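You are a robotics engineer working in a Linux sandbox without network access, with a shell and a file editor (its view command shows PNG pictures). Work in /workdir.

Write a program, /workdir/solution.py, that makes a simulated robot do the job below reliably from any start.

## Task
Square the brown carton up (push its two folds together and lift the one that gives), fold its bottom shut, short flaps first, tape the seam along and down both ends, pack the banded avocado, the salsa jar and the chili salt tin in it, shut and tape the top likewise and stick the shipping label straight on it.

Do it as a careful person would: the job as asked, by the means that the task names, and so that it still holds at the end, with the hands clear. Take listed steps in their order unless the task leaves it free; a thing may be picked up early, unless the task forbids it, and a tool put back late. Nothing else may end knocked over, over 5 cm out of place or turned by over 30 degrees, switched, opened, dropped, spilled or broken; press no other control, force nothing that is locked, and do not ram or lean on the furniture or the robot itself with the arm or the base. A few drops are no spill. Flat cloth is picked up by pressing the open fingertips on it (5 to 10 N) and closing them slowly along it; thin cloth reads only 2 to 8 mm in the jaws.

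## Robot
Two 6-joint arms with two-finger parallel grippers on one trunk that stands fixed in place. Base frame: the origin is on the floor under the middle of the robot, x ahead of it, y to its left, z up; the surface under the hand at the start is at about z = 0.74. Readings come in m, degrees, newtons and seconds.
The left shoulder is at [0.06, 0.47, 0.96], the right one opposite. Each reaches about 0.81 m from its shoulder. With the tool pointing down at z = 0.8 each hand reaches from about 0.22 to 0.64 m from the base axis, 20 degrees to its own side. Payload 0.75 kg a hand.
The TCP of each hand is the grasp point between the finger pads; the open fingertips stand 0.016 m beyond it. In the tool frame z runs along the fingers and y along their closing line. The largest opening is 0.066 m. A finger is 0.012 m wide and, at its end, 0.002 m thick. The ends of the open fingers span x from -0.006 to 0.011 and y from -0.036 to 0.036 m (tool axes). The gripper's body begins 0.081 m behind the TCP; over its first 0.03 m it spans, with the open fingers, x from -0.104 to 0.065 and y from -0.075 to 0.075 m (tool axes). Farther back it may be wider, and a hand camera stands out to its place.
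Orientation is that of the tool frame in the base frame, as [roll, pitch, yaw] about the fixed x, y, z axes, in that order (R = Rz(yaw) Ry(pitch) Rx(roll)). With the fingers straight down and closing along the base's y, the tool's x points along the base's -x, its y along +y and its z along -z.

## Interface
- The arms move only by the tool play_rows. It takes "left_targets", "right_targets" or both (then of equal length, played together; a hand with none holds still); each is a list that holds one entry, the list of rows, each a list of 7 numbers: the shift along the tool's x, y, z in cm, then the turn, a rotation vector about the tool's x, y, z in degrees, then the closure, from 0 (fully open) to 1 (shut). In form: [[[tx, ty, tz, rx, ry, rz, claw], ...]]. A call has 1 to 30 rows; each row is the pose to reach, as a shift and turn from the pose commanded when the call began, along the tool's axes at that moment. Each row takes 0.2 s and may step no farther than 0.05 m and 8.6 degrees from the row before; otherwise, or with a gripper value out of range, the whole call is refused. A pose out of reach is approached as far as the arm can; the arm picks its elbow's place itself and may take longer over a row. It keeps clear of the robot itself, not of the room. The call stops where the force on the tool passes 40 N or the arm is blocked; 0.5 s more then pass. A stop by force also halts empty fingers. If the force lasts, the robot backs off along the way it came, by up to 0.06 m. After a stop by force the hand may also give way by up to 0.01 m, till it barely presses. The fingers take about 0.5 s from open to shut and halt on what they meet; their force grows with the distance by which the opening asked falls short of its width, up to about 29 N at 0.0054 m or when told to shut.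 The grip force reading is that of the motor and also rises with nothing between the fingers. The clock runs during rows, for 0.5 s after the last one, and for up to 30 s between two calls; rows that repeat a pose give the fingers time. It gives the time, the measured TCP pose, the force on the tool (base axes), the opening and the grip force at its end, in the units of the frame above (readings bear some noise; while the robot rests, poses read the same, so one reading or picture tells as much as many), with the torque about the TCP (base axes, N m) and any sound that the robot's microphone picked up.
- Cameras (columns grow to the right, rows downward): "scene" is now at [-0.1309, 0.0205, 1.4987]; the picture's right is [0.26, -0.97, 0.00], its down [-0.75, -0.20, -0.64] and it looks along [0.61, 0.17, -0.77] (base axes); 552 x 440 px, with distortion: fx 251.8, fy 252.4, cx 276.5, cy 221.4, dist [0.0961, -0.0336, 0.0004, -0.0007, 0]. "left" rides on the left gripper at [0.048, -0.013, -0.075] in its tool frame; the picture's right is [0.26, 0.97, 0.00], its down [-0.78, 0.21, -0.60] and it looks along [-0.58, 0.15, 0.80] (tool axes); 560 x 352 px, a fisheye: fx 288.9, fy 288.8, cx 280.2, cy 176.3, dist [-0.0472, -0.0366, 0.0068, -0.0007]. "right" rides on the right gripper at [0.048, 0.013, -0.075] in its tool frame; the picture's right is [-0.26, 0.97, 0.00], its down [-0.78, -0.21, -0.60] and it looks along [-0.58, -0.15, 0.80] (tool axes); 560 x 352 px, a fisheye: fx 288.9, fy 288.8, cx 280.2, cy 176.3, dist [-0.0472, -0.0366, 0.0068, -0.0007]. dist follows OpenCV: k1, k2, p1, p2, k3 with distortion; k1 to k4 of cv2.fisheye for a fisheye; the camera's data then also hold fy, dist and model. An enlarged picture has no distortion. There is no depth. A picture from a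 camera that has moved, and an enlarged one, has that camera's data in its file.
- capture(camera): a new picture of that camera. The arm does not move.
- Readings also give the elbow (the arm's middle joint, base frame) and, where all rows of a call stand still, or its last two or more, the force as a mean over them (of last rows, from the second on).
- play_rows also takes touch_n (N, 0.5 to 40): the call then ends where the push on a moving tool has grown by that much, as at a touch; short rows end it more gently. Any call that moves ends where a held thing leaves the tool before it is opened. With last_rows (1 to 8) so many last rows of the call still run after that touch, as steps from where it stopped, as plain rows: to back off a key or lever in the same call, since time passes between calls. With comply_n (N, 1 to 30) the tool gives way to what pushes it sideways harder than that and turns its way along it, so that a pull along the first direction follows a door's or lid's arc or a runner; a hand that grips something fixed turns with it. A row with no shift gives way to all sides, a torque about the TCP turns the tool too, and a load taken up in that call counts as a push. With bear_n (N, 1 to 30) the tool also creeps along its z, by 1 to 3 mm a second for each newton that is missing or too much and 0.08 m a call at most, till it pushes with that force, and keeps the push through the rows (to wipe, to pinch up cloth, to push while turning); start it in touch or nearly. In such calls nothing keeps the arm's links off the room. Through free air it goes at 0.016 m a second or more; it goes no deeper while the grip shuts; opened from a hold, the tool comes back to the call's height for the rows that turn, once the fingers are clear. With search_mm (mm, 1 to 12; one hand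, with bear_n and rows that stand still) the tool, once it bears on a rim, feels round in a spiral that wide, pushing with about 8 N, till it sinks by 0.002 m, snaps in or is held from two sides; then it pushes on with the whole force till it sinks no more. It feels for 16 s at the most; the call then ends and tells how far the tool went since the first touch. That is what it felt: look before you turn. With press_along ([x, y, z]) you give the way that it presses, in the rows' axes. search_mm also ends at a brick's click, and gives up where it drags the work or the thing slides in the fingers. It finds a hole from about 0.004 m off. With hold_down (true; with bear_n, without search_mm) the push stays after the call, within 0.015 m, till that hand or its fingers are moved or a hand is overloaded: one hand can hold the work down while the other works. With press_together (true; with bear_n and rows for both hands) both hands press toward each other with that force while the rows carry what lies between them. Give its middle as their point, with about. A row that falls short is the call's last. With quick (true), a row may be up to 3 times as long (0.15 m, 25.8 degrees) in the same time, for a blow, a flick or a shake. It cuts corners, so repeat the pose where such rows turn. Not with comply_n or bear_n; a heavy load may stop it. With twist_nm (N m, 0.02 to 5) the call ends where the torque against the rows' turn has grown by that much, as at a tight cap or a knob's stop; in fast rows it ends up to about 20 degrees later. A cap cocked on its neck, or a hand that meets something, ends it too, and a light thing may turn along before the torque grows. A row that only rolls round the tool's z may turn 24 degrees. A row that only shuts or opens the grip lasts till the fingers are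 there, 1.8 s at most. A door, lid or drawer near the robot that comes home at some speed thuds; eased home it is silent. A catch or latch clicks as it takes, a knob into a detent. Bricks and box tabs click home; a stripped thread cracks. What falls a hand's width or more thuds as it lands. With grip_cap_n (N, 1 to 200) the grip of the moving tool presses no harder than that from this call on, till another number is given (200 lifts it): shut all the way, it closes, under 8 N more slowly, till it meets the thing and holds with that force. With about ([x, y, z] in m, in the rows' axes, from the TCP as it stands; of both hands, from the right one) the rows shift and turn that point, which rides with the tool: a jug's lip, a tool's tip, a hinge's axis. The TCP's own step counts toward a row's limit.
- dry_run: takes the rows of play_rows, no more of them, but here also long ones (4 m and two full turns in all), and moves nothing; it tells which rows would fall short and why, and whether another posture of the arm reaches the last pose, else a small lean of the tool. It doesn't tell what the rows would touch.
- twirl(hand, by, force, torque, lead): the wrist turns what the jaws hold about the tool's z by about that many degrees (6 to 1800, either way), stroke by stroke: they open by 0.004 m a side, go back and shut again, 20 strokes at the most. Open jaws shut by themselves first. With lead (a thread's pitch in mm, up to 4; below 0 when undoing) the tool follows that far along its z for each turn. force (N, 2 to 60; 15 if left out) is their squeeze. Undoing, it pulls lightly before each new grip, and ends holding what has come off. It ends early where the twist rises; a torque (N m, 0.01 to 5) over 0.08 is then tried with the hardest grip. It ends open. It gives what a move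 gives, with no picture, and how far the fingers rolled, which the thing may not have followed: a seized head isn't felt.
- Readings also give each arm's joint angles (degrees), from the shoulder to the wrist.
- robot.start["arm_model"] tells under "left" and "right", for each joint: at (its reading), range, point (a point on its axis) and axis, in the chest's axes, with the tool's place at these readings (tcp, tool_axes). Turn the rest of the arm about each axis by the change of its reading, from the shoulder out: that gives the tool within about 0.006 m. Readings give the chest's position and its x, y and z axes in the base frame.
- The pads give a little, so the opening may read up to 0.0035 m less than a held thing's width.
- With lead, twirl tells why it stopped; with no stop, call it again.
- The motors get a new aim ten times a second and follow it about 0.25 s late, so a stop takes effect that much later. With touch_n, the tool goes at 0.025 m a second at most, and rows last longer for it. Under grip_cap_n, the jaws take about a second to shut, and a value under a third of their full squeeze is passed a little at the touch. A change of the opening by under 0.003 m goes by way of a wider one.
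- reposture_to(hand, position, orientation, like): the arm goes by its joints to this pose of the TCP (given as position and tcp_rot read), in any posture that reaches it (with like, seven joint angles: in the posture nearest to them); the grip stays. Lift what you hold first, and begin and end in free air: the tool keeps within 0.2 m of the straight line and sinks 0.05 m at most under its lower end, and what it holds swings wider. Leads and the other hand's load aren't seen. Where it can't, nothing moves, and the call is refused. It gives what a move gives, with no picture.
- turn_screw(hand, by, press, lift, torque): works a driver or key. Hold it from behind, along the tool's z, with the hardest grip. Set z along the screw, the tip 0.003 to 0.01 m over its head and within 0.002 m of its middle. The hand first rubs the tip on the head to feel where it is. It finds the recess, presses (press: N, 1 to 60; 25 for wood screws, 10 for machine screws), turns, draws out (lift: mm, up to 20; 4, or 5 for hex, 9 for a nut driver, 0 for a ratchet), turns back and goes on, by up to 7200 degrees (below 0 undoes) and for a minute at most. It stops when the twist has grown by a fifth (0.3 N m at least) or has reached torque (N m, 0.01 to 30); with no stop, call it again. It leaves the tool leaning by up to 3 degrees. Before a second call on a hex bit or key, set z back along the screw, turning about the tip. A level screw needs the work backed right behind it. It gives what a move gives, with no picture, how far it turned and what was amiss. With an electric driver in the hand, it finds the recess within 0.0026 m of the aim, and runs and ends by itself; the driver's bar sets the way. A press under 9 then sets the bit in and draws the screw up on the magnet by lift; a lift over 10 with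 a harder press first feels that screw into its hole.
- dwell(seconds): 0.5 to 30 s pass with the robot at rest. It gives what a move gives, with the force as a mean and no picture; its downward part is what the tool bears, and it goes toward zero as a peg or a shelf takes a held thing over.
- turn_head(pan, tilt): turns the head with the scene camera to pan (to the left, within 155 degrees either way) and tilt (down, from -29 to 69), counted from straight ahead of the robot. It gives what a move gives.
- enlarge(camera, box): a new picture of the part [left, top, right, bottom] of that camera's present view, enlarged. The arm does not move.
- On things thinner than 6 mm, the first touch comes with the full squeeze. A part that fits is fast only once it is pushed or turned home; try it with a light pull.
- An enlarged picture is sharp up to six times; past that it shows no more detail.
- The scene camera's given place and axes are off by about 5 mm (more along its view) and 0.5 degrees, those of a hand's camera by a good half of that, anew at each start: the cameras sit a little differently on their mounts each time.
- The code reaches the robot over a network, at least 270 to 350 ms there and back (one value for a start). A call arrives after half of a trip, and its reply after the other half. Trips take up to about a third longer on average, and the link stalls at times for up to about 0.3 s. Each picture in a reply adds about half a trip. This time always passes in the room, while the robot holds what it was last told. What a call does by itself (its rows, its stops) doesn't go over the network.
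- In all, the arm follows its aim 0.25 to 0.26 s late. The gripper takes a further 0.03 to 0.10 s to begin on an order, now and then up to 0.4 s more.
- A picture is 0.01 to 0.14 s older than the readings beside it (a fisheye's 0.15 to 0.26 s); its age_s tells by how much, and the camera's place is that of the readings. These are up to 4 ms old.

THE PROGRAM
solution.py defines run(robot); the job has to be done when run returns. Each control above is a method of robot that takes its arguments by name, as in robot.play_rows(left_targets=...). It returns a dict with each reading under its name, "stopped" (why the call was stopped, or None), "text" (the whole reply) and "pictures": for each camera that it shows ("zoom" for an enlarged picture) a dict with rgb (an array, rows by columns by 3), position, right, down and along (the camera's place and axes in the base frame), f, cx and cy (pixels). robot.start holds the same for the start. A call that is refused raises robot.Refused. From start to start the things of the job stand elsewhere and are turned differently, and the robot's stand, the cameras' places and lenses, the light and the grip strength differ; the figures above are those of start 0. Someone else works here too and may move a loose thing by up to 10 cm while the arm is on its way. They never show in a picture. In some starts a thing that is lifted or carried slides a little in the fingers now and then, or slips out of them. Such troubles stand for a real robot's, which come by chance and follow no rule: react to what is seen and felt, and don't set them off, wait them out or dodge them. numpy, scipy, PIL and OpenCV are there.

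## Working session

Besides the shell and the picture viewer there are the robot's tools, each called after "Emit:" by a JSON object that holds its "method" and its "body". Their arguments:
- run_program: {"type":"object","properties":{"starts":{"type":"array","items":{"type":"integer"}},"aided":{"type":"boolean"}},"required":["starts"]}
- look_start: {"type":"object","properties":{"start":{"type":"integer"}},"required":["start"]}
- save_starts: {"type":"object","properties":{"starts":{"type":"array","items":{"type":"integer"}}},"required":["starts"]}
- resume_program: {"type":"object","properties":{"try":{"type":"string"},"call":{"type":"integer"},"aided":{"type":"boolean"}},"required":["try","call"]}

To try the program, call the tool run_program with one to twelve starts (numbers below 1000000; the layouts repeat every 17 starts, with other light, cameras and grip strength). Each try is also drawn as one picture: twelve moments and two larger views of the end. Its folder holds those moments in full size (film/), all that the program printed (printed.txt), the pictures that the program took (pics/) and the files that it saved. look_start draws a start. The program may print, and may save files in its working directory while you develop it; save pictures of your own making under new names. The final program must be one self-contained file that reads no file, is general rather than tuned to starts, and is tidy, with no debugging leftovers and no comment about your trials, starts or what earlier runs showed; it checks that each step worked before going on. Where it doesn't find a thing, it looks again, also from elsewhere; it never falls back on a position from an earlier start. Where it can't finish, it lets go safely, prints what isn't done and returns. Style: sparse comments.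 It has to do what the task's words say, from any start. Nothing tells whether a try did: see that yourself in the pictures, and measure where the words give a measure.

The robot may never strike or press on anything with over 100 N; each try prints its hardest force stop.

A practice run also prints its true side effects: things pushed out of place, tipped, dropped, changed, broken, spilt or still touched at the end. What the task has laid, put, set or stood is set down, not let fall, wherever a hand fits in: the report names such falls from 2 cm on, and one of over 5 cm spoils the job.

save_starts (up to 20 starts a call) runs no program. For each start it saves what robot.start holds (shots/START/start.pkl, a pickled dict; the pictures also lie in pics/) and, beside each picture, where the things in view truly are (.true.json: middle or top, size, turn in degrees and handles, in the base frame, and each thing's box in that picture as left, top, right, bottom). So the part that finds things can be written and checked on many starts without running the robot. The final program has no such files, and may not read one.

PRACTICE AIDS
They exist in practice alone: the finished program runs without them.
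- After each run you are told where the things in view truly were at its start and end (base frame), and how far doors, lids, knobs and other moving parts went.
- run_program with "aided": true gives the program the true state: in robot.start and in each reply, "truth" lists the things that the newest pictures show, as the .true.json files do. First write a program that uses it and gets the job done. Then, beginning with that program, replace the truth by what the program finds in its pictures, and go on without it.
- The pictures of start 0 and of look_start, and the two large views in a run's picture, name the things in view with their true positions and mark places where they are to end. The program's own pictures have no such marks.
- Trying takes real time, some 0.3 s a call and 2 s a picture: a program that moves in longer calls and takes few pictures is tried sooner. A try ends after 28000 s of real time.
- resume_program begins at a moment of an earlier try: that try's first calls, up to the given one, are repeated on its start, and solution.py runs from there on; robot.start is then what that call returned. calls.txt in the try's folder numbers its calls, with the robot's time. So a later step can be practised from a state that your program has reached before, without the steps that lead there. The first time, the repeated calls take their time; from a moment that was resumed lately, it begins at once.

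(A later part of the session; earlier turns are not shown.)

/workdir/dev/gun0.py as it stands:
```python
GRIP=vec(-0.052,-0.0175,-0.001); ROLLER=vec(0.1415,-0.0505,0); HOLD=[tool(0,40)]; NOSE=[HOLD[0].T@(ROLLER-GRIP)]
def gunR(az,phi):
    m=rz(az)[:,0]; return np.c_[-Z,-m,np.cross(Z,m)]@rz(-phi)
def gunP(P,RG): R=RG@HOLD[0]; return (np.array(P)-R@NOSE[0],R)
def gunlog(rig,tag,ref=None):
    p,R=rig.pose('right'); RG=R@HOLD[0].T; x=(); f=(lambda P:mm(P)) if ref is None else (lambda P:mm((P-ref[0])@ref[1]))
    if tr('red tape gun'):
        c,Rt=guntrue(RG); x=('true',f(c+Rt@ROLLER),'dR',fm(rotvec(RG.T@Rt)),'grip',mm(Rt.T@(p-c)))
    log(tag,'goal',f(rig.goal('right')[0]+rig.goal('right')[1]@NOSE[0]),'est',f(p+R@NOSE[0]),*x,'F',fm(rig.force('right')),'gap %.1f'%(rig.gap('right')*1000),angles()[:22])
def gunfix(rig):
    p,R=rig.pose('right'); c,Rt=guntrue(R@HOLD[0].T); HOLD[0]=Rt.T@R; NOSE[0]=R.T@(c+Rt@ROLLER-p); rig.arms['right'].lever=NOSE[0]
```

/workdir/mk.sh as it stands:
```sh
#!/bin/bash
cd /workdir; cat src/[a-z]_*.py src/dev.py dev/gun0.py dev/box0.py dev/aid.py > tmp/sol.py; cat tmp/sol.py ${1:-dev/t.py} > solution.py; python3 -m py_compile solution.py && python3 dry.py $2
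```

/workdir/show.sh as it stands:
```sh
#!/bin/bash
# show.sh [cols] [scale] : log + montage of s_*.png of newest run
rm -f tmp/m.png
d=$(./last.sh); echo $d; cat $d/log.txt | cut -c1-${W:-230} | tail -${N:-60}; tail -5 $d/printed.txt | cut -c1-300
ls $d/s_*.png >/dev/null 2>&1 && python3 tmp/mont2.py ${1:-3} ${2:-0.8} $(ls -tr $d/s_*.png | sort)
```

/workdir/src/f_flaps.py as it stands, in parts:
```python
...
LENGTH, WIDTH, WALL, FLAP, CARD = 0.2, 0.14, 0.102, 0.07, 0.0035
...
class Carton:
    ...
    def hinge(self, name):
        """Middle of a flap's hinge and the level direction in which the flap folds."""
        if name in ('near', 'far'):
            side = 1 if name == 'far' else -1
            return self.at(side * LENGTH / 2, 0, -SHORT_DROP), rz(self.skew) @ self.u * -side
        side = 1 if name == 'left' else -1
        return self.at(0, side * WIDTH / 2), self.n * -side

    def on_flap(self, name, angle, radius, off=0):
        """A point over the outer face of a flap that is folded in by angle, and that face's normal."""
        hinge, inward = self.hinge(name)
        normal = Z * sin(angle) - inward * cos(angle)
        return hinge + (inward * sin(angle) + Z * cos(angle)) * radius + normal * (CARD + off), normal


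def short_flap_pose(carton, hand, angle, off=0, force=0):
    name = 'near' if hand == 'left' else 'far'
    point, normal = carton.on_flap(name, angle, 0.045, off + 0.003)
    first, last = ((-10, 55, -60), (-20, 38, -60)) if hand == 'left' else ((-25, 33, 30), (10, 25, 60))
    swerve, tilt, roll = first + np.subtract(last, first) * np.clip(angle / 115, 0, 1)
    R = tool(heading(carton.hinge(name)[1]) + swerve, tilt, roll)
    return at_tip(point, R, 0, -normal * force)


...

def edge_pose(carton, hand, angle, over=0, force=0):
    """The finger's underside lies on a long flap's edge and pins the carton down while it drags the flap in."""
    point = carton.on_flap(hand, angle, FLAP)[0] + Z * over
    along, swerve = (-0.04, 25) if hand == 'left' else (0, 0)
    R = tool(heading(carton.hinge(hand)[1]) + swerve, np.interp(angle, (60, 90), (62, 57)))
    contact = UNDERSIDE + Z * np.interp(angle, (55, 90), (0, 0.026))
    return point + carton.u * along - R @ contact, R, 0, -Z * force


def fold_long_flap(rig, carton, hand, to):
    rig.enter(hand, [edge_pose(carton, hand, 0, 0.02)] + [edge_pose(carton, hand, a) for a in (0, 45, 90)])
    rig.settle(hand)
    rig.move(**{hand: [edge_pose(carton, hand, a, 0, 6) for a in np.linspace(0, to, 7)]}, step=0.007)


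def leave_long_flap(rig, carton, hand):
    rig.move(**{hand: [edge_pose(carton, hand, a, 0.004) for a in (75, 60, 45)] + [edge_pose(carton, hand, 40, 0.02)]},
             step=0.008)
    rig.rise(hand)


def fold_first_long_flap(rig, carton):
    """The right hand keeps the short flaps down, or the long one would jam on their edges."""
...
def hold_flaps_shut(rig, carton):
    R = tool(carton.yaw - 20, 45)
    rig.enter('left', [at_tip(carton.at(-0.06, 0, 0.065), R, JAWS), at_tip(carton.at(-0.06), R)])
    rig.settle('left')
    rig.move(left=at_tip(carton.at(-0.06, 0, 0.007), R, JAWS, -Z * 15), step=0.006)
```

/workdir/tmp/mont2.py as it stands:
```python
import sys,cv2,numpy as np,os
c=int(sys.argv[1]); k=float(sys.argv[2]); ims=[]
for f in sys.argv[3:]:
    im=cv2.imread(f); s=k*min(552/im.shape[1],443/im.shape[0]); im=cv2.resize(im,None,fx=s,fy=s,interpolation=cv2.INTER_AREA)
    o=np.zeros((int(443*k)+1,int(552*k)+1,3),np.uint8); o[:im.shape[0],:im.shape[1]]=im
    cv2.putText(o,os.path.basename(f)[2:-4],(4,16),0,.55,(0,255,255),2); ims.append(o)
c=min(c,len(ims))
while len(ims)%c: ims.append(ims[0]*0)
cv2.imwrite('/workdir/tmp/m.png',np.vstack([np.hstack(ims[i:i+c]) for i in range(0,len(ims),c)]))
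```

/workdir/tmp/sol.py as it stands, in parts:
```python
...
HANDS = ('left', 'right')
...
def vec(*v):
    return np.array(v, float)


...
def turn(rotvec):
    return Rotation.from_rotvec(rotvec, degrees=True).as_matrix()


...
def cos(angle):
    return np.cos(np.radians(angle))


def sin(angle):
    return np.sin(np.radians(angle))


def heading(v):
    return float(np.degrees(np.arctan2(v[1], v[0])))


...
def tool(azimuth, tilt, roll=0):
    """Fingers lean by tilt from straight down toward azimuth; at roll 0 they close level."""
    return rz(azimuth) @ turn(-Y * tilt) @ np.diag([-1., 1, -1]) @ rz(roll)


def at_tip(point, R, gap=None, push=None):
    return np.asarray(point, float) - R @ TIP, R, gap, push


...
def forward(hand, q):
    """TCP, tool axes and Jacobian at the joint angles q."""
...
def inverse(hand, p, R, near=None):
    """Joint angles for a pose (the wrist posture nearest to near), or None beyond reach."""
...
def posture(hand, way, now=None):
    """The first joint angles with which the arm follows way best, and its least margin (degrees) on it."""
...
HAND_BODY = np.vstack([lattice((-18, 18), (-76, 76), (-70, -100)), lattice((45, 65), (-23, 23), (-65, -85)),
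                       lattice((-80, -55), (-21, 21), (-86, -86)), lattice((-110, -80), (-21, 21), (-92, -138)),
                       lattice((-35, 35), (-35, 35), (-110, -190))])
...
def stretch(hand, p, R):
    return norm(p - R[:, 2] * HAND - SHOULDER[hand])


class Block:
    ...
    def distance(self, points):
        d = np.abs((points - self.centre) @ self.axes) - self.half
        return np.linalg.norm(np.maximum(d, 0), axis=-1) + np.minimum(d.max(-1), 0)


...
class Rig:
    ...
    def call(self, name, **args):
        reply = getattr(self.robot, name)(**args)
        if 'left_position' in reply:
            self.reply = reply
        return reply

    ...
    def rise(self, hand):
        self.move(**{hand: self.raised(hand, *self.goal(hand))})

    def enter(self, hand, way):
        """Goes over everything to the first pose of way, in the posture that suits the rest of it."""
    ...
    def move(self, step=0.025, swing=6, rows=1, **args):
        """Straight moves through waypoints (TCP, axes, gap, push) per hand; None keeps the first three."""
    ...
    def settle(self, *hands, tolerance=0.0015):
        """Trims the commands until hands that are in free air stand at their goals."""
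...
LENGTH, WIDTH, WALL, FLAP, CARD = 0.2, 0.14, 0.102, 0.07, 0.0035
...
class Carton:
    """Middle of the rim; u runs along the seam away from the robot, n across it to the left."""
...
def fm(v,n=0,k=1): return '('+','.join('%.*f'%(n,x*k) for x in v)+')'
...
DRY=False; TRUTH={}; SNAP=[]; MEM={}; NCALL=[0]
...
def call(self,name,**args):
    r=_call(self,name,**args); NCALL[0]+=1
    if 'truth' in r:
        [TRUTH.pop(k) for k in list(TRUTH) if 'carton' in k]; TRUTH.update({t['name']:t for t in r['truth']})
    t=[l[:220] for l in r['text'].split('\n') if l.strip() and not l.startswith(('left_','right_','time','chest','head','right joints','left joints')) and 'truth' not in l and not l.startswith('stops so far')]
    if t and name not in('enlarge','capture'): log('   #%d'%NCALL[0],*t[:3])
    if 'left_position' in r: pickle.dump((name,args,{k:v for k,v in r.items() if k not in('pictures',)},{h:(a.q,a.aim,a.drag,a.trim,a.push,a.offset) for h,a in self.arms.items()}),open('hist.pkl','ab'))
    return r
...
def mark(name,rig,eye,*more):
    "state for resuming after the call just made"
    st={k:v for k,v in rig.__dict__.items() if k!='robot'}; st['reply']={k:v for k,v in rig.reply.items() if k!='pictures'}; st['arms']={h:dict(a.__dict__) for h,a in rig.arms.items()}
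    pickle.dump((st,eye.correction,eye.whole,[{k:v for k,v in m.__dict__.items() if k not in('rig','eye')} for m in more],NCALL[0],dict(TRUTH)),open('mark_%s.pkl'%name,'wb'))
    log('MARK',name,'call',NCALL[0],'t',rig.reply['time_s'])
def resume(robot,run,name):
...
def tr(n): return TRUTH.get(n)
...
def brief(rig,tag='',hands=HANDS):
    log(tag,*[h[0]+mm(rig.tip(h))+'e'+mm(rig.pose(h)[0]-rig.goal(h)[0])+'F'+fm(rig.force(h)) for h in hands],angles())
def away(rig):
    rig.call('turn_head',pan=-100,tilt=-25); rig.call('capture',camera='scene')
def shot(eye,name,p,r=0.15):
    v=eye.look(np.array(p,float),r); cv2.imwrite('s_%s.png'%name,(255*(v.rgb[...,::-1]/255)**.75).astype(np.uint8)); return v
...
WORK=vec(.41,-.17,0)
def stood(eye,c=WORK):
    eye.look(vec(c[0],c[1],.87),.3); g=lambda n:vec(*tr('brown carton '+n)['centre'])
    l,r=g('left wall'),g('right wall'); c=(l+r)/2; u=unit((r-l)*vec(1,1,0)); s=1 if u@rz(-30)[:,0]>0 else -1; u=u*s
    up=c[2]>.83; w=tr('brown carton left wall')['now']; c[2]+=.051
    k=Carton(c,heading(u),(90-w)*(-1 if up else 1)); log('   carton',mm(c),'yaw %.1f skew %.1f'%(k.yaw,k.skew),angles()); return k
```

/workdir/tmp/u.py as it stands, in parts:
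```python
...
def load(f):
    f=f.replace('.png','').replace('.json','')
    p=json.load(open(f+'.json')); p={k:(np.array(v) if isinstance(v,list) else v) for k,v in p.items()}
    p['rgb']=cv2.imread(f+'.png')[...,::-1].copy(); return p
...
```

```bash
cd /workdir; python3 - <<'E'
s=open('src/f_flaps.py').read()
a=s.index('def short_flap_pose'); b=s.index('def edge_pose')
s=s[:a]+'''def short_flap_pose(carton, name, angle, off=0, force=0):
    """A finger's sloping back presses on the edge and draws the flap in; later its tip bears on the face."""
    tilt = np.interp(angle, (0, 45, 100), (38, 27, 0))
    gape = max(0, 27 - angle + tilt)
    point = carton.on_flap(name, angle, FLAP - 0.021 * cos(gape), 0.021 * sin(gape))[0]
    R = tool(heading(-carton.hinge(name)[1]), tilt, 90 if name == 'far' else -90)
    return at_tip(point + Z * off - R[:, 0] * 0.003, R, 0, -Z * force)


def fold_short_flap(rig, carton, name):
    rig.enter('right', [short_flap_pose(carton, name, 0, 0.015)] + [short_flap_pose(carton, name, a) for a in (45, 130)])
    rig.settle('right')
    rig.move(right=[short_flap_pose(carton, name, a, 0, 6) for a in range(0, 131, 10)], step=0.008)
    rig.call('dwell', seconds=10)
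    rig.move(right=[short_flap_pose(carton, name, a, 0.004) for a in (110, 90, 70)], step=0.01)
    rig.rise('right')


'''+s[b:]
open('src/f_flaps.py','w').write(s)
E
cat > dev/t.py <<'E'
def run(robot):
    rig,eye,_=resume(robot,'050_start0','up'); carton=stood(eye)
    for name in('far','near'):
        rig.enter('right', [short_flap_pose(carton, name, 0, 0.015)] + [short_flap_pose(carton, name, a) for a in (45, 130)]); rig.settle('right')
        for A in ((0,),(10,20),(30,40),(50,60,70),(80,90,100),(110,120,130)):
            rig.move(right=[short_flap_pose(carton, name, a, 0, 6) for a in A],step=0.008)
            if A[0] in(0,30,110): shot(eye,'%s%d'%(name,A[0]),carton.centre,.17)
            brief(rig,A[-1],['right'])
        rig.call('dwell', seconds=20); brief(rig,'held',['right'])
        rig.move(right=[short_flap_pose(carton, name, a, 0.004) for a in (110, 90, 70)], step=0.01); rig.rise('right')
        carton=stood(eye)
    mark('short',rig,eye)
    away(rig)
E
./mk.sh dev/t.py v; cat last.sh; cat runs/051_start0/log.txt | cut -c1-200
```

```text
FAILED the right hand cannot work at [ 0.5  -0.23  1.  ]
   carton (404,-162,912) yaw -29.7 skew -16.3 C(354,-213,861) y-29 t90 w=74
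 !! enter right margin -291 stretch 0.520 q (44,25,65,142,-89,0)
 !!     0.539 (44,25,65,142,-89,0)
 !!     0.520 (44,26,73,142,-82,5)
 !!     0.515 (46,27,75,153,-80,7)
 !!     0.507 (35,30,78,-180,-72,-9)
 calls 110
#!/bin/bash
ls -d /workdir/runs/* | tail -1
   carton (404,-162,912) yaw -29.7 skew -16.3 C(354,-213,861) y-29 t90 w=74
left l(296,-93,960)e(-3,-0,10)F(-0,-2,3) r(454,-111,1011)e(1,2,1)F(2,2,2) C(354,-213,861) y-29 t90 w=74
right l(296,-93,958)e(-3,0,8)F(-1,1,3) r(510,-231,953)e(-1,1,4)F(2,1,3) C(354,-213,861) y-29 t90 w=74
0 l(312,-109,965)e(-1,-0,12)F(-3,10,-0) r(496,-215,953)e(0,2,0)F(15,3,1) C(352,-211,861) y-28 t90 w=74
15 l(315,-120,965)e(-6,-3,12)F(-5,10,1) r(489,-208,955)e(1,-0,2)F(-8,-6,0) C(361,-210,861) y-20 t90 lb=7 rb=6 w=71
30 l(323,-128,964)e(-6,-3,14)F(-5,10,1) r(478,-195,952)e(-1,5,1)F(-11,-5,-3) C(372,-189,861) y-4 t90 lb=8 rb=6 fb=-3 w=53 kb=-2
45 l(332,-134,955)e(-5,-2,10)F(-7,13,1) r(471,-188,946)e(-1,5,1)F(-9,-5,-1) C(369,-185,861) y0 t90 lb=5 fb=-2 kb=-2 w=38
60 l(338,-139,941)e(-5,-1,5)F(-7,13,0) r(466,-183,936)e(-0,3,-0)F(-8,-6,0) C(365,-186,861) y4 t90 lb=3 rb=2 kb=-2 w=30
```

```bash
cd /workdir; sed -i "s/tilt, 90 if name == 'far' else -90)/tilt, -90 if name == 'far' else 90)/" src/f_flaps.py; sed -i "s/carton=stood(eye)$/carton=stood(eye)/" dev/t.py; ./mk.sh dev/t.py v
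```

```text
   carton (404,-162,912) yaw -29.7 skew -16.3 C(354,-213,861) y-29 t90 w=74
    enter right margin 35 stretch 0.533 q (44,29,60,-38,91,-1)
 0 r(509,-226,969)e(0,0,0)F(-2,-0,1) C(354,-213,861) y-29 t90 w=74
 20 r(492,-208,965)e(-0,-0,-0)F(-2,-0,1) C(354,-213,861) y-29 t90 w=74
 40 r(476,-192,952)e(-0,0,0)F(-2,-0,1) C(354,-213,861) y-29 t90 w=74
 70 r(462,-178,928)e(0,-0,0)F(-2,-0,1) C(354,-213,861) y-29 t90 w=74
 100 r(460,-175,903)e(0,0,-0)F(-2,-0,1) C(354,-213,861) y-29 t90 w=74
 130 r(466,-181,879)e(-0,0,0)F(-2,-0,1) C(354,-213,861) y-29 t90 w=74
 held r(466,-181,879)e(-0,0,0)F(-2,-0,1) C(354,-213,861) y-29 t90 w=74
    carton (404,-162,912) yaw -29.7 skew -16.3 C(354,-213,861) y-29 t90 w=74
    enter right margin 38 stretch 0.482 q (40,17,79,38,88,-7)
 0 r(304,-95,969)e(-0,-0,0)F(-2,-0,1) C(354,-213,861) y-29 t90 w=74
 20 r(322,-113,965)e(-0,-0,0)F(-2,-0,1) C(354,-213,861) y-29 t90 w=74
 40 r(337,-129,952)e(-0,0,-0)F(-2,-0,1) C(354,-213,861) y-29 t90 w=74
 70 r(351,-143,928)e(-0,-0,0)F(-2,-0,1) C(354,-213,861) y-29 t90 w=74
 100 r(354,-146,903)e(-0,0,-0)F(-2,-0,1) C(354,-213,861) y-29 t90 w=74
 130 r(347,-139,879)e(-0,-0,0)F(-2,-0,1) C(354,-213,861) y-29 t90 w=74
 held r(347,-139,879)e(-0,-0,0)F(-2,-0,1) C(354,-213,861) y-29 t90 w=74
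    carton (404,-162,912) yaw -29.7 skew -16.3 C(354,-213,861) y-29 t90 w=74
 MARK short call 142 t 175.3
 calls 144
```

Emit:
{"method": "resume_program", "body": {"try": "050_start0", "call": 109, "aided": true}}

```text
start 0: the program ran to its end; ended at 271 s after 38 calls; force stops 1, the hardest at 41 N; side effects: none; picture: runs/052_start0/film.png
truly, at the start (base frame, m): brown carton middle [0.363, -0.065, 0.742], turned -89.0 degrees; banded avocado middle [0.316, 0.183, 0.772], turned -86.0 degrees; brown carton inside top [0.318, -0.066, 0.813], turned -89.0 degrees; salsa jar middle [0.383, 0.24, 0.778], turned -86.0 degrees; chili salt tin middle [0.388, 0.15, 0.761], turned -86.0 degrees; shipping label middle [0.534, 0.18, 0.815], turned -113.0 degrees; brown carton left wall middle [0.362, -0.035, 0.748], turned to 2.0 degrees (shut 90.0, open 0.0); brown carton left bottom flap middle [0.279, -0.037, 0.748], turned to 0.0 degrees (shut 90.0, open 0.0); brown carton front bottom flap middle [0.276, -0.067, 0.742], turned to 0.0 degrees (shut 90.0, open 0.0); brown carton left top flap middle [0.444, -0.033, 0.748], turned to 0.0 degrees (shut 90.0, open 0.0); brown carton front top flap middle [0.449, -0.063, 0.742], turned to 0.0 degrees (shut 90.0, open 0.0); brown carton back wall middle [0.366, -0.205, 0.751], turned to 178.0 degrees (shut 90.0, open 0.0); brown carton back bottom flap middle [0.279, -0.207, 0.751], turned to 0.0 degrees (shut 90.0, open 0.0); brown carton back top flap middle [0.452, -0.203, 0.751], turned to 0.0 degrees (shut 90.0, open 0.0); goods tray middle [0.352, 0.193, 0.746], turned -86.0 degrees; label feeder middle [0.558, 0.17, 0.777], turned -113.0 degrees
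truly, at the end (base frame, m): brown carton middle [0.361, -0.202, 0.861], turned -36.0 degrees; banded avocado middle [0.316, 0.183, 0.772], turned -86.0 degrees; brown carton inside top [0.403, -0.144, 0.906], turned -36.0 degrees; salsa jar middle [0.383, 0.24, 0.778], turned -86.0 degrees; chili salt tin middle [0.388, 0.15, 0.761], turned -86.0 degrees; shipping label middle [0.534, 0.18, 0.815], turned -113.0 degrees; brown carton left bottom flap middle [0.336, -0.098, 0.941], turned to 21.3 degrees (shut 90.0, open 0.0); brown carton front bottom flap middle [0.36, -0.203, 0.948], turned to -1.4 degrees (shut 90.0, open 0.0); brown carton back bottom flap middle [0.459, -0.094, 0.948], turned to -3.3 degrees (shut 90.0, open 0.0); brown carton left wall middle [0.327, -0.09, 0.861], turned to 82.7 degrees (shut 90.0, open 0.0); brown carton back wall middle [0.458, -0.096, 0.861], turned to 97.3 degrees (shut 90.0, open 0.0); brown carton right bottom flap middle [0.481, -0.199, 0.941], turned to 24.3 degrees (shut 90.0, open 0.0); goods tray middle [0.352, 0.193, 0.746], turned -86.0 degrees; brown carton left top flap middle [0.327, -0.09, 0.779], turned to 0.0 degrees (shut 90.0, open 0.0); brown carton right wall middle [0.492, -0.208, 0.861], turned to 82.7 degrees (shut 90.0, open 0.0); brown carton front top flap middle [0.361, -0.202, 0.775], turned to -0.3 degrees (shut 90.0, open 0.0)
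truly, parts that move: brown carton left wall turns from 90 (shut) to 0 (open) degrees: 2 at the start, 2 to 135 on the way, 82.7 at the end; brown carton left bottom flap turns from 90 (shut) to 0 (open) degrees: 0 at the start, -0.1 to 44.2 on the way, 21.3 at the end; brown carton front bottom flap turns from 90 (shut) to 0 (open) degrees: 0 at the start, -2.9 to 0.1 on the way, -1.4 at the end; brown carton left top flap turns from 90 (shut) to 0 (open) degrees: 0 at the start, 0 to 0 on the way, 0 at the end; brown carton front top flap turns from 90 (shut) to 0 (open) degrees: 0 at the start, -1.5 to 2.1 on the way, -0.3 at the end; brown carton back wall turns from 90 (shut) to 0 (open) degrees: 178 at the start, 45 to 178 on the way, 97.3 at the end; brown carton back bottom flap turns from 90 (shut) to 0 (open) degrees: 0 at the start, -15.1 to 0 on the way, -3.3 at the end; brown carton back top flap turns from 90 (shut) to 0 (open) degrees: 0 at the start, 0 to 2.5 on the way, 1.6 at the end
```

```bash
cd /workdir; ./show.sh 3 0.8
```

```text
/workdir/runs/052_start0
   carton (404,-162,912) yaw -29.7 skew -16.3 C(354,-213,861) y-29 t90 w=74
0 r(511,-227,974)e(1,-1,5)F(4,4,19) C(356,-214,863) y-29 t90 w=74
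20 r(496,-212,972)e(4,-4,8)F(6,3,8) C(354,-213,861) y-29 t90 rb=13 w=74
40 r(474,-189,952)e(-2,3,-0)F(1,2,11) C(360,-204,861) y-35 t90 rb=46 kb=-7 w=80 kt=2
70 r(459,-179,919)e(-3,-1,-9)F(-1,-0,2) C(318,-164,861) y-35 t90 rb=27 w=84 kb=-3
100 r(458,-177,895)e(-2,-2,-8)F(-2,-3,2) C(318,-164,861) y-35 t90 rb=25 w=83 kb=-3
130 r(468,-181,886)e(2,1,7)F(4,1,19) C(321,-165,866) y-35 t90 w=83 rb=28 kb=-3 kt=2
held r(468,-181,886)e(2,0,7)F(3,1,22) C(321,-166,866) y-35 t90 w=83 rb=28 kb=-3 kt=2
   carton (364,-108,912) yaw -35.4 skew -7.0 C(316,-162,861) y-35 t90 rb=24 kb=-3 w=83 kt=2
0 r(269,-31,972)e(1,2,3)F(4,4,16) C(316,-160,862) y-35 t90 w=83 kb=-3 rb=24
20 r(283,-45,969)e(-3,5,5)F(1,5,4) C(316,-161,861) y-35 t90 lb=14 w=83 kb=-3 rb=24
40 r(308,-66,951)e(5,-2,-1)F(0,-2,10) C(316,-162,861) y-36 t90 lb=44 fb=-2 w=84 kb=-3 rb=24 kt=2
70 r(318,-79,922)e(1,-1,-6)F(1,0,3) C(357,-200,861) y-36 t90 lb=25 w=84 kb=-3 rb=24
100 r(321,-82,897)e(0,-1,-6)F(-1,-0,3) C(358,-201,861) y-36 t90 lb=23 w=83 kb=-3 rb=24
130 r(319,-74,887)e(5,1,7)F(1,3,18) C(358,-199,865) y-36 t90 w=83 lb=25 kb=-3 kt=2 rb=24
held r(319,-74,886)e(5,1,7)F(1,1,18) C(358,-198,865) y-36 t90 w=83 lb=26 kb=-3 kt=2 rb=24
   carton (410,-149,912) yaw -35.6 skew -7.3 C(361,-202,861) y-36 t90 lb=21 kb=-3 w=83 rb=24
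MARK short call 145 t 267.5
```

View /workdir/tmp/m.png

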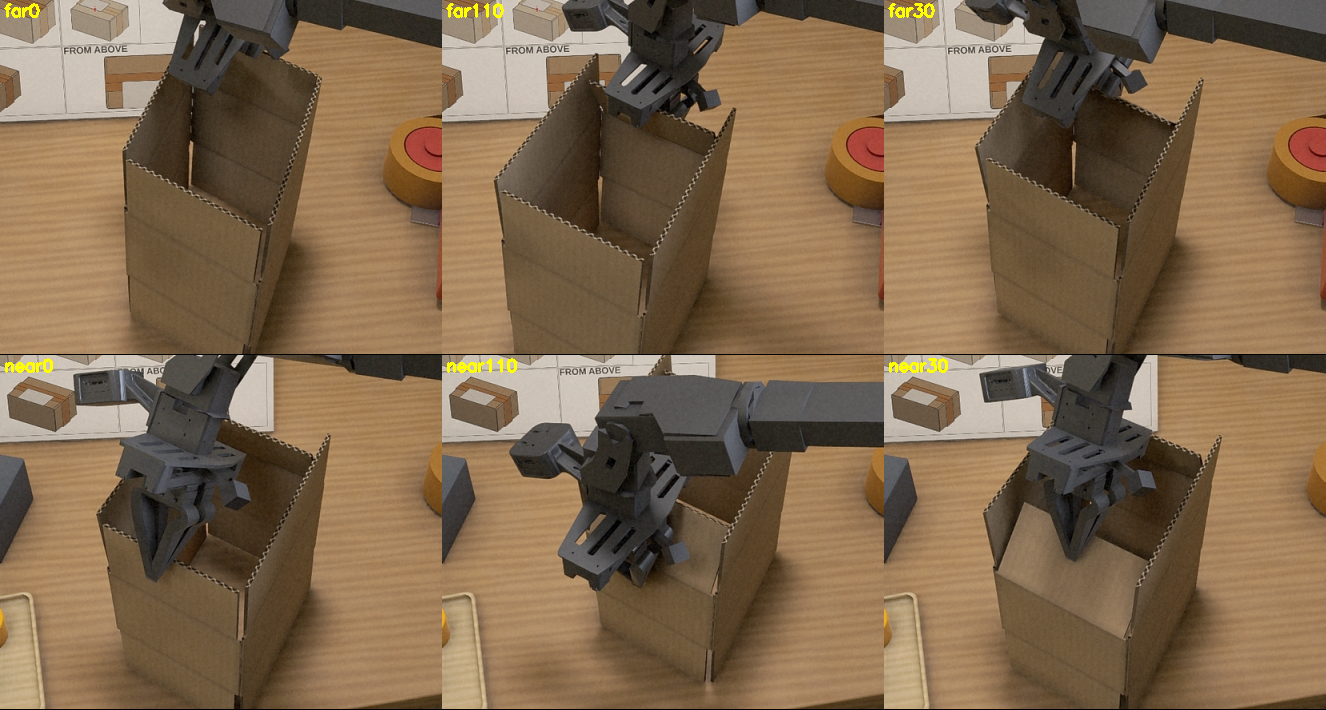

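```bash
cd /workdir
cat > tmp/off.py <<'E'
import os; os.environ['OFFLINE']='1'
exec(open('/workdir/tmp/sol.py').read())
def dense_finger():
    L=((-1.5,9.1,.7,16.3),(-6.5,11.4,7.5,2),(-11.6,13.6,14,-12),(-19,20,18,-30),(-26,26,22,-48),(-26,26,24,-68)); P=[]
    for a,b in zip(L,L[1:]):
        for t in np.linspace(0,1,5):
            x0,x1,y,z=np.array(a)*(1-t)+np.array(b)*t
            P+=[(x,yy,z) for x in np.linspace(x0,x1,4) for yy in(0,y)]
    return np.array(P)/1000
DF=dense_finger()
def fingers(p,R,gap=0):
    f=DF+Y*gap/2; return p+np.vstack([f,f*vec(1,-1,1)])@R.T
def body(p,R): return p+HAND_BODY@R.T
def blocks(k,ang):
    B={}
    for n in('near','far','left','right'):
        h,i=k.hinge(n); w=np.cross(Z,i); L=WIDTH if n in('near','far') else LENGTH+.006; a=ang.get(n,0)
        B[n+' wall']=Block(h-i*.0015-Z*.05,np.c_[i,w,Z],(.003,L,.1))
        r=i*sin(a)+Z*cos(a); B[n]=Block(h+r*.035-np.cross(w,r)*.0015,np.c_[np.cross(w,r),w,r],(.003,L,.07))
    return B
def clear(pts,B): 
    d={n:b.distance(pts).min() for n,b in B.items()}; n=min(d,key=d.get); return d[n],n
E
cat > tmp/s1.py <<'E'
exec(open('tmp/off.py').read())
k=Carton(WORK+Z*.912,-30)
for hand,name in(('left','near'),('right','far')):
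  out=[]
  for r in(.036,.045):
    for sw in range(-40,41,10):
     for tilt in (-10,0,10,20,25,30,35,40):
      for roll in range(-180,180,15):
        R=tool(heading(k.hinge(name)[1])+sw,tilt,roll); way=[]; c=[]
        for a in(35,90,130):
            P=k.on_flap(name,a,r,.002)[0]; g=at_tip(P,R)[:2]; way.append(g); B=blocks(k,{name:a})
            c.append(clear(body(*g),B)[0]); f=fingers(*g); c.append(min(B[n].distance(f[(f-P)@R[:,2]<-.02]).min() for n in(name,name+' wall'))+.012)
        st=max(stretch(hand,*g) for g in way)
        if st>.585 or min(c)<.004: continue
        m=posture(hand,way)[1]
        if m>12: out.append((min(c),m,st,r,sw,tilt,roll,np.round(c,3)))
  out.sort(key=lambda o:-o[0]); print(hand); [print('%.3f %.0f %.3f'%o[:3],*o[3:]) for o in out[:12]]
E
time python3 tmp/s1.py
```

```text
left
0.011 28 0.549 0.036 -30 40 -105 [0.037 0.026 0.015 0.022 0.012 0.011]
0.011 20 0.580 0.036 0 40 105 [0.039 0.032 0.011 0.022 0.013 0.011]
0.011 21 0.575 0.036 0 40 -105 [0.039 0.032 0.011 0.022 0.013 0.011]
0.011 21 0.561 0.036 -10 40 -120 [0.047 0.032 0.021 0.021 0.014 0.011]
0.011 20 0.568 0.045 -10 40 -120 [0.049 0.032 0.015 0.021 0.012 0.011]
0.011 28 0.548 0.036 -30 40 -120 [0.036 0.026 0.017 0.021 0.011 0.011]
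0.011 16 0.577 0.036 -10 35 -120 [0.045 0.03  0.017 0.023 0.016 0.011]
0.011 25 0.565 0.036 -30 35 -120 [0.038 0.026 0.013 0.023 0.012 0.011]
0.011 24 0.563 0.036 -10 40 150 [0.041 0.032 0.018 0.02  0.011 0.011]
0.011 17 0.583 0.045 -10 35 -120 [0.048 0.03  0.012 0.023 0.014 0.011]
0.011 25 0.562 0.036 -10 40 -105 [0.048 0.031 0.017 0.022 0.016 0.011]
0.011 25 0.552 0.036 -20 40 -120 [0.043 0.029 0.014 0.021 0.015 0.011]
right
0.011 42 0.514 0.036 -40 25 -135 [0.039 0.023 0.011 0.027 0.012 0.013]
0.011 30 0.528 0.036 -30 40 -105 [0.037 0.026 0.015 0.022 0.012 0.011]
0.011 33 0.555 0.036 10 10 60 [0.042 0.018 0.014 0.033 0.011 0.018]
0.011 20 0.572 0.036 -10 40 -120 [0.047 0.032 0.021 0.021 0.014 0.011]
0.011 20 0.570 0.045 -10 40 -120 [0.049 0.032 0.015 0.021 0.012 0.011]
0.011 35 0.528 0.036 -30 40 -120 [0.036 0.026 0.017 0.021 0.011 0.011]
0.011 23 0.567 0.036 -10 35 -120 [0.045 0.03  0.017 0.023 0.016 0.011]
0.011 36 0.528 0.036 -30 35 -120 [0.038 0.026 0.013 0.023 0.012 0.011]
0.011 19 0.576 0.036 -10 40 150 [0.041 0.032 0.018 0.02  0.011 0.011]
0.011 23 0.566 0.045 -10 35 -120 [0.048 0.03  0.012 0.023 0.014 0.011]
0.011 20 0.571 0.036 -10 40 -105 [0.048 0.031 0.017 0.022 0.016 0.011]
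0.011 26 0.563 0.036 -10 30 -120 [0.043 0.028 0.014 0.025 0.014 0.011]
real	0m27.990s
user	0m27.964s
sys	0m0.096s
```

```bash
cd /workdir; cat > tmp/s1.py <<'E'
exec(open('tmp/off.py').read())
k=Carton(WORK+Z*.912,-30)
for hand,name in(('left','near'),('right','far')):
  out=[]
  for r in(.036,.045):
    for sw in range(-40,41,10):
     for tilt in (-20,-10,0,10,15,20,25,30,35):
      for roll in range(-180,180,15):
        R=tool(heading(k.hinge(name)[1])+sw,tilt,roll); way=[]; c=[]
        for a in(35,90,130):
            P,n=k.on_flap(name,a,r,.002); g=at_tip(P,R)[:2]; way.append(g); B=blocks(k,{name:a})
            c.append(clear(body(*g),B)[0])
        f=fingers(*g); h,i=k.hinge(name); rad=(f-h)@(i*sin(a)+Z*cos(a)); far=((f-P)@R[:,2]<-.012)&(rad>-.002)
        c.append(((f-P)@n)[far].min()+.01)
        st=max(stretch(hand,*g) for g in way)
        if st>.59 or min(c)<.002: continue
        m=posture(hand,way)[1]
        if m>12: out.append((min(c),m,st,r,sw,tilt,roll,np.round(c,3)))
  out.sort(key=lambda o:-o[0]); print(hand); [print('%.3f %.0f %.3f'%o[:3],*o[3:]) for o in out[:10]]
E
time python3 tmp/s1.py
```

```text
left
0.008 20 0.584 0.036 -40 30 -120 [0.036 0.016 0.01  0.008]
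0.006 21 0.583 0.036 -30 30 -120 [0.04  0.012 0.01  0.006]
0.006 25 0.566 0.036 -40 35 -120 [0.032 0.015 0.009 0.006]
0.005 21 0.583 0.036 -40 30 -135 [0.036 0.016 0.011 0.005]
0.005 25 0.567 0.036 -40 35 -105 [0.031 0.012 0.01  0.005]
0.005 23 0.575 0.045 -40 35 -105 [0.033 0.009 0.006 0.005]
0.005 20 0.585 0.036 -40 30 -105 [0.034 0.015 0.005 0.008]
0.005 25 0.566 0.036 -30 35 -105 [0.038 0.013 0.008 0.005]
0.005 23 0.573 0.045 -30 35 -105 [0.041 0.013 0.005 0.005]
0.004 20 0.584 0.036 -30 30 -105 [0.04  0.013 0.004 0.007]
right
0.011 33 0.555 0.036 10 10 60 [0.042 0.014 0.011 0.011]
0.010 27 0.566 0.036 10 15 60 [0.043 0.014 0.01  0.01 ]
0.009 40 0.536 0.036 -30 0 60 [0.041 0.016 0.009 0.016]
0.009 40 0.536 0.036 30 0 120 [0.041 0.016 0.009 0.016]
0.009 40 0.536 0.036 0 0 90 [0.041 0.016 0.009 0.016]
0.009 22 0.530 0.036 0 0 -90 [0.041 0.016 0.009 0.016]
0.009 22 0.530 0.036 -30 0 -120 [0.041 0.016 0.009 0.016]
0.009 22 0.530 0.036 30 0 -60 [0.041 0.016 0.009 0.016]
0.008 33 0.510 0.036 -40 30 -120 [0.036 0.016 0.01  0.008]
0.008 30 0.513 0.036 -40 25 -120 [0.039 0.014 0.008 0.01 ]
real	0m27.914s
user	0m28.028s
sys	0m0.040s
```

```bash
cd /workdir; python3 - <<'E'
s=open('src/f_flaps.py').read()
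a=s.index('def short_flap_pose'); b=s.index('def edge_pose')
s=s[:a]+'''def start_short_flap(rig, carton, name):
    """A finger's sloping back presses on the edge and draws the flap in, which also squares the walls."""
    R = tool(heading(-carton.hinge(name)[1]), 38, -90 if name == 'far' else 90)
    beyond = -carton.hinge(name)[1] * 0.019 - Z * 0.009

    def pose(angle, over=0, force=0):
        return at_tip(carton.on_flap(name, angle, FLAP)[0] + beyond + Z * over, R, 0, -Z * force)

    rig.enter('right', [pose(0, 0.02), pose(45)])
    rig.settle('right')
    rig.move(right=[pose(0, 0.003)] + [pose(a, 0, 6) for a in range(5, 46, 10)], step=0.008)
    rig.move(right=[pose(30, 0.004), pose(15, 0.015)], step=0.01)
    rig.rise('right')


def short_flap_pose(carton, hand, angle, off=0, force=0):
    name = 'near' if hand == 'left' else 'far'
    point, normal = carton.on_flap(name, angle, np.interp(angle, (30, 110), (0.046, 0.036)), off + 0.002)
    if hand == 'left':
        R = tool(carton.yaw - 35, np.interp(angle, (30, 110), (45, 33)), -120)
    else:
        R = tool(carton.yaw + 180, np.interp(angle, (30, 110), (12, 0)), 90)
        point = point + carton.n * 0.006
    return at_tip(point, R, 0, -normal * force)


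def fold_short_flaps(rig, carton):
    """Both hands bend the short flaps far in, each taking the other's push."""
    for h in HANDS:
        rig.enter(h, [short_flap_pose(carton, h, 10, 0.012)] + [short_flap_pose(carton, h, a) for a in (60, 130)])
    rig.settle(*HANDS)
    rig.move(**{h: [short_flap_pose(carton, h, a, 0, min(4, a / 20)) for a in range(15, 136, 15)] for h in HANDS},
             step=0.008)
    rig.call('dwell', seconds=15)
    rig.move(**{h: [short_flap_pose(carton, h, a, 0.004) for a in range(120, 44, -25)] for h in HANDS}, step=0.01)
    for h in HANDS:
        rig.rise(h)


'''+s[b:]
open('src/f_flaps.py','w').write(s)
E
cat > dev/t.py <<'E'
def run(robot):
    rig,eye,_=resume(robot,'050_start0','up'); carton=stood(eye)
    for name in('far','near'):
        start_short_flap(rig,carton,name); carton=stood(eye)
    mark('pre',rig,eye)
    for h in HANDS:
        rig.enter(h, [short_flap_pose(carton, h, 10, 0.012)] + [short_flap_pose(carton, h, a) for a in (60, 130)])
    rig.settle(*HANDS); brief(rig,'in')
    for A in ((15,30),(45,60),(75,90),(105,120,135)):
        rig.move(**{h: [short_flap_pose(carton, h, a, 0, min(4, a / 20)) for a in A] for h in HANDS},step=0.008)
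        if A[0] in(15,45,105): shot(eye,'%03d'%(A[0]),carton.centre,.17)
        brief(rig,A[-1])
    rig.call('dwell', seconds=25); brief(rig,'held')
    rig.move(**{h: [short_flap_pose(carton, h, a, 0.004) for a in range(120, 44, -25)] for h in HANDS}, step=0.01)
    for h in HANDS: rig.rise(h)
    k=stood(eye); mark('short',rig,eye)
    if DRY or min(tr('brown carton %s bottom flap'%n)['now'] for n in('left','right'))>65:
        fold_first_long_flap(rig,k); k=stood(eye)
        fold_long_flap(rig,k,'right',90); leave_long_flap(rig,k,'right'); k=stood(eye); mark('long',rig,eye)
        hold_flaps_shut(rig,k); shot(eye,'a',k.centre,.2); k=stood(eye); brief(rig,'hold'); mark('held',rig,eye)
    away(rig)
E
./mk.sh dev/t.py
```

```text
calls 173
```

Emit:
{"method": "resume_program", "body": {"try": "050_start0", "call": 109, "aided": true}}

```text
start 0: the program crashed; ended at 298 s after 49 calls; force stops 0; side effects: gk carton left bottom is still touched; gk carton right bottom is still touched; picture: runs/053_start0/film.png
truly, at the start (base frame, m): brown carton middle [0.363, -0.065, 0.742], turned -89.0 degrees; banded avocado middle [0.316, 0.183, 0.772], turned -86.0 degrees; brown carton inside top [0.318, -0.066, 0.813], turned -89.0 degrees; salsa jar middle [0.383, 0.24, 0.778], turned -86.0 degrees; chili salt tin middle [0.388, 0.15, 0.761], turned -86.0 degrees; shipping label middle [0.534, 0.18, 0.815], turned -113.0 degrees; brown carton left wall middle [0.362, -0.035, 0.748], turned to 2.0 degrees (shut 90.0, open 0.0); brown carton left bottom flap middle [0.279, -0.037, 0.748], turned to 0.0 degrees (shut 90.0, open 0.0); brown carton front bottom flap middle [0.276, -0.067, 0.742], turned to 0.0 degrees (shut 90.0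, open 0.0); brown carton left top flap middle [0.444, -0.033, 0.748], turned to 0.0 degrees (shut 90.0, open 0.0); brown carton front top flap middle [0.449, -0.063, 0.742], turned to 0.0 degrees (shut 90.0, open 0.0); brown carton back wall middle [0.366, -0.205, 0.751], turned to 178.0 degrees (shut 90.0, open 0.0); brown carton back bottom flap middle [0.279, -0.207, 0.751], turned to 0.0 degrees (shut 90.0, open 0.0); brown carton back top flap middle [0.452, -0.203, 0.751], turned to 0.0 degrees (shut 90.0, open 0.0); goods tray middle [0.352, 0.193, 0.746], turned -86.0 degrees; label feeder middle [0.558, 0.17, 0.777], turned -113.0 degrees
truly, at the end (base frame, m): brown carton middle [0.363, -0.214, 0.861], turned -36.0 degrees; banded avocado middle [0.316, 0.183, 0.772], turned -86.0 degrees; brown carton inside top [0.405, -0.156, 0.906], turned -36.0 degrees; salsa jar middle [0.383, 0.24, 0.778], turned -86.0 degrees; chili salt tin middle [0.388, 0.15, 0.761], turned -86.0 degrees; shipping label middle [0.534, 0.18, 0.815], turned -113.0 degrees; brown carton front bottom flap middle [0.362, -0.215, 0.948], turned to -1.4 degrees (shut 90.0, open 0.0); brown carton left bottom flap middle [0.352, -0.12, 0.9], turned to 103.7 degrees (shut 90.0, open 0.0); brown carton right bottom flap middle [0.462, -0.195, 0.904], turned to 96.5 degrees (shut 90.0, open 0.0); brown carton left wall middle [0.325, -0.098, 0.861], turned to 87.2 degrees (shut 90.0, open 0.0); brown carton back bottom flap middle [0.453, -0.099, 0.948], turned to -3.4 degrees (shut 90.0, open 0.0); brown carton back wall middle [0.452, -0.101, 0.861], turned to 92.8 degrees (shut 90.0, open 0.0); brown carton right wall middle [0.49, -0.217, 0.861], turned to 87.2 degrees (shut 90.0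, open 0.0); brown carton front top flap middle [0.363, -0.214, 0.775], turned to 0.5 degrees (shut 90.0, open 0.0); brown carton left top flap middle [0.325, -0.098, 0.779], turned to 0.0 degrees (shut 90.0, open 0.0); brown carton back top flap middle [0.451, -0.102, 0.775], turned to 1.2 degrees (shut 90.0, open 0.0)
truly, parts that move: brown carton left wall turns from 90 (shut) to 0 (open) degrees: 2 at the start, 2 to 87.9 on the way, 87.2 at the end; brown carton left bottom flap turns from 90 (shut) to 0 (open) degrees: 0 at the start, 0 to 124.1 on the way, 103.7 at the end; brown carton front bottom flap turns from 90 (shut) to 0 (open) degrees: 0 at the start, -6.7 to 0.1 on the way, -1.4 at the end; brown carton left top flap turns from 90 (shut) to 0 (open) degrees: 0 at the start, 0 to 0 on the way, 0 at the end; brown carton front top flap turns from 90 (shut) to 0 (open) degrees: 0 at the start, 0 to 0.6 on the way, 0.5 at the end; brown carton back wall turns from 90 (shut) to 0 (open) degrees: 178 at the start, 92.1 to 178 on the way, 92.8 at the end; brown carton back bottom flap turns from 90 (shut) to 0 (open) degrees: 0 at the start, -11.9 to 0 on the way, -3.4 at the end; brown carton back top flap turns from 90 (shut) to 0 (open) degrees: 0 at the start, 0 to 3.7 on the way, 1.2 at the end
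Traceback (most recent call last):
  File "solution.py", line 799, in run
    fold_first_long_flap(rig,k); k=stood(eye)
    ~~~~~~~~~~~~~~~~~~~~^^^^^^^
  File "solution.py", line 658, in fold_first_long_flap
    fold_long_flap(rig, carton, 'left', 65)
    ~~~~~~~~~~~~~~^^^^^^^^^^^^^^^^^^^^^^^^^
  File "solution.py", line 640, in fold_long_flap
    rig.enter(hand, [edge_pose(carton, hand, 0, 0.02)] + [edge_pose(carton, hand, a) for a in (0, 45, 90)])
    ~~~~~~~~~^^^^^^^^^^^^^^^^^^^^^^^^^^^^^^^^^^^^^^^^^^^^^^^^^^^^^^^^^^^^^^^^^^^^^^^^^^^^^^^^^^^^^^^^^^^^^^
  File "solution.py", line 320, in enter
    self.swing(hand, q)
    ~~~~~~~~~~^^^^^^^^^
  File "solution.py", line 307, in swing
    raise Failed(f'the {hand} arm was stopped on its way')
<run_path>.Failed: the left arm was stopped on its way
```

```bash
cd /workdir; ./show.sh 4 0.7
```

```text
/workdir/runs/053_start0
   carton (404,-162,912) yaw -29.7 skew -16.3 C(354,-213,861) y-29 t90 w=74
   carton (408,-152,912) yaw -35.0 skew -10.1 C(358,-204,861) y-35 t90 rb=19 kb=-4 w=80
   carton (410,-159,912) yaw -37.6 skew -7.0 C(359,-211,861) y-37 t90 lb=21 kb=-4 w=83 rb=19
MARK pre call 130 t 215.1
in l(322,-91,956)e(-1,0,0)F(1,-1,3) r(499,-221,957)e(-0,1,0)F(17,8,3) C(359,-211,861) y-37 t90 rb=19 lb=21 w=83 kb=-4
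30 l(343,-111,952)e(-1,-1,1)F(-7,12,-1) r(479,-205,952)e(-0,-2,1)F(17,7,2) C(355,-209,861) y-36 t90 lb=31 rb=26 w=82 kb=-4
60 l(351,-123,941)e(-3,-1,7)F(-10,14,5) r(471,-198,941)e(3,-6,7)F(11,2,8) C(356,-211,861) y-36 t90 lb=52 rb=48 w=82 kb=-4 fb=-6
90 l(362,-126,929)e(4,-0,15)F(-4,9,9) r(468,-192,925)e(3,-4,12)F(9,2,11) C(364,-214,861) y-36 t90 lb=70 rb=72 w=86 kb=-5 fb=-4 kt=4
135 l(357,-117,894)e(6,2,7)F(10,-15,5) r(470,-195,890)e(-2,-1,4)F(-1,3,7) C(364,-215,861) y-36 t90 rb=126 lb=124 w=87 kb=-4 kt=3
held l(355,-116,894)e(4,3,7)F(4,-4,2) r(469,-198,886)e(-2,-3,-1)F(-2,1,3) C(362,-214,861) y-37 t90 rb=133 lb=124 w=88 kb=-4 kt=3
   carton (408,-156,912) yaw -35.8 skew -2.8 C(363,-213,861) y-36 t90 rb=80 lb=74 kb=-4 w=87 kt=2
MARK short call 151 t 279.2
   #158 left hand out of reach, approached as far as the arm can: row 14 (row 14: the arm can't take that pose from this posture; short by 0.009 m and 3.0 degrees)
    self.swing(hand, q)
    ~~~~~~~~~~^^^^^^^^^
  File "solution.py", line 307, in swing
    raise Failed(f'the {hand} arm was stopped on its way')
<run_path>.Failed: the left arm was stopped on its way
```

View /workdir/tmp/m.png

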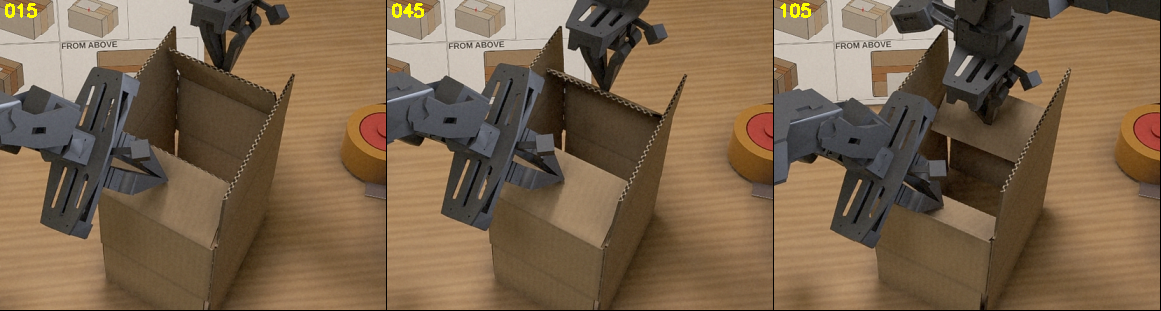

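```bash
cd /workdir; cat > tmp/h.py <<'E'
import pickle,sys,glob
exec(open('/workdir/tmp/off.py').read())
def hist(run):
    f=open('/workdir/runs/%s/hist.pkl'%run,'rb'); H=[]
    while 1:
        try: H.append(pickle.load(f))
        except EOFError: return H
E
python3 - <<'E'
exec(open('tmp/h.py').read())
H=hist('053_start0')
for n,a,r,s in H[-3:]:
    print(n,r['left_joint angles'],s['left'][0],r['text'][:300].replace('\n','|'))
q0=np.delete(H[-2][2]['left_joint angles'],2); print(q0, H[-1][3]['left'])
p,R,_=forward('left',q0); q=q0
for t in np.array(H[-1][1]['left_targets'][0]):
    q=inverse('left',p+R@t[:3]/100,R@turn(t[3:6]),q); print(fm(q))
E
```

```text
play_rows [61.3, 31.0, 0.0, 58.4, 9.2, 49.8, 102.1] [ 60.8965  31.3787  57.9062  10.5076  49.0451 104.4167] time_s: 292.7|left_position: [0.3439, -0.0995, 1.0399]|left_tcp_rot: [-141.5, -16.9, -141.8]|left_contact_force: [3.3, -5.1, -1.3]|left_torque: [-0.07, -0.03, 0.01]|left_finger_gap: 0.0|left_finger_force: 21.9|left_joint angles: [61.3, 31.0, 0.0, 58.4, 9.2, 49.8, 102.1]|left_elbow: [0.1591, 0.2899, 
play_rows [61.3, 31.0, 0.0, 58.4, 9.2, 49.8, 102.1] [ 60.8965  31.3787  57.9062  10.5076  49.0451 104.4167] time_s: 293.8|left_position: [0.3438, -0.0995, 1.0402]|left_tcp_rot: [-141.4, -16.9, -141.8]|left_contact_force: [3.5, -5.1, -1.5]|left_mean force: [3.31, -5.55, -1.07]|left_torque: [-0.09, -0.02, -0.01]|left_finger_gap: 0.0|left_finger_force: 22.0|left_joint angles: [61.3, 31.0, 0.0, 58.4, 9.2, 49.
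play_rows [53.2, 35.1, 0.0, 55.1, -72.0, 1.3, 117.9] [  44.2562   41.673    50.9845 -121.2153  -59.4681  104.6335] time_s: 297.8|left_position: [0.4955, -0.1044, 1.1683]|left_tcp_rot: [-90.8, 44.0, -142.4]|left_contact_force: [-3.8, 6.8, 5.0]|left_torque: [0.08, -0.02, 0.19]|left_finger_gap: 0.0|left_finger_force: 22.6|left_joint angles: [53.2, 35.1, 0.0, 55.1, -72.0, 1.3, 117.9]|left_elbow: [0.193, 0.2929, 1.17
[ 61.3  31.   58.4   9.2  49.8 102.1] (array([  44.2562,   41.673 ,   50.9845, -121.2153,  -59.4681,  104.6335]), array([  44.2562,   40.5176,   50.4492, -120.8182,  -59.4079,  104.6335]), array([-0.05,  0.7 , -0.5 , -0.2 , -0.2 ,  0.15]), array([0., 0., 0., 0., 0., 0.]), array([0., 0., 0.]), array([-0.4328, -0.2076, -0.4594,  1.5171, -0.8237,  1.9863]))
(61,30,58,2,46,104)
(60,32,58,-4,43,104)
(59,33,58,-11,40,104)
(58,33,57,-17,37,104)
(58,34,57,-23,34,105)
(57,34,57,-30,31,105)
(56,34,57,-36,28,105)
(55,35,56,-42,25,106)
(55,35,56,-49,22,106)
(54,36,56,-55,19,107)
(53,36,56,-62,16,108)
(53,36,56,-65,10,111)
(53,36,56,-77,4,123)
(53,36,56,-28,-3,73)
(53,36,56,-48,-8,94)
(53,36,56,-52,-14,97)
(52,37,55,-59,-18,98)
(52,37,55,-66,-22,99)
(51,37,55,-72,-26,100)
(50,38,55,-79,-30,100)
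(49,38,54,-85,-34,101)
(49,39,54,-92,-38,101)
(48,39,54,-98,-42,101)
(47,40,54,-104,-46,101)
(46,40,53,-110,-49,102)
(45,41,53,-116,-53,102)
(45,41,53,-122,-57,102)
```

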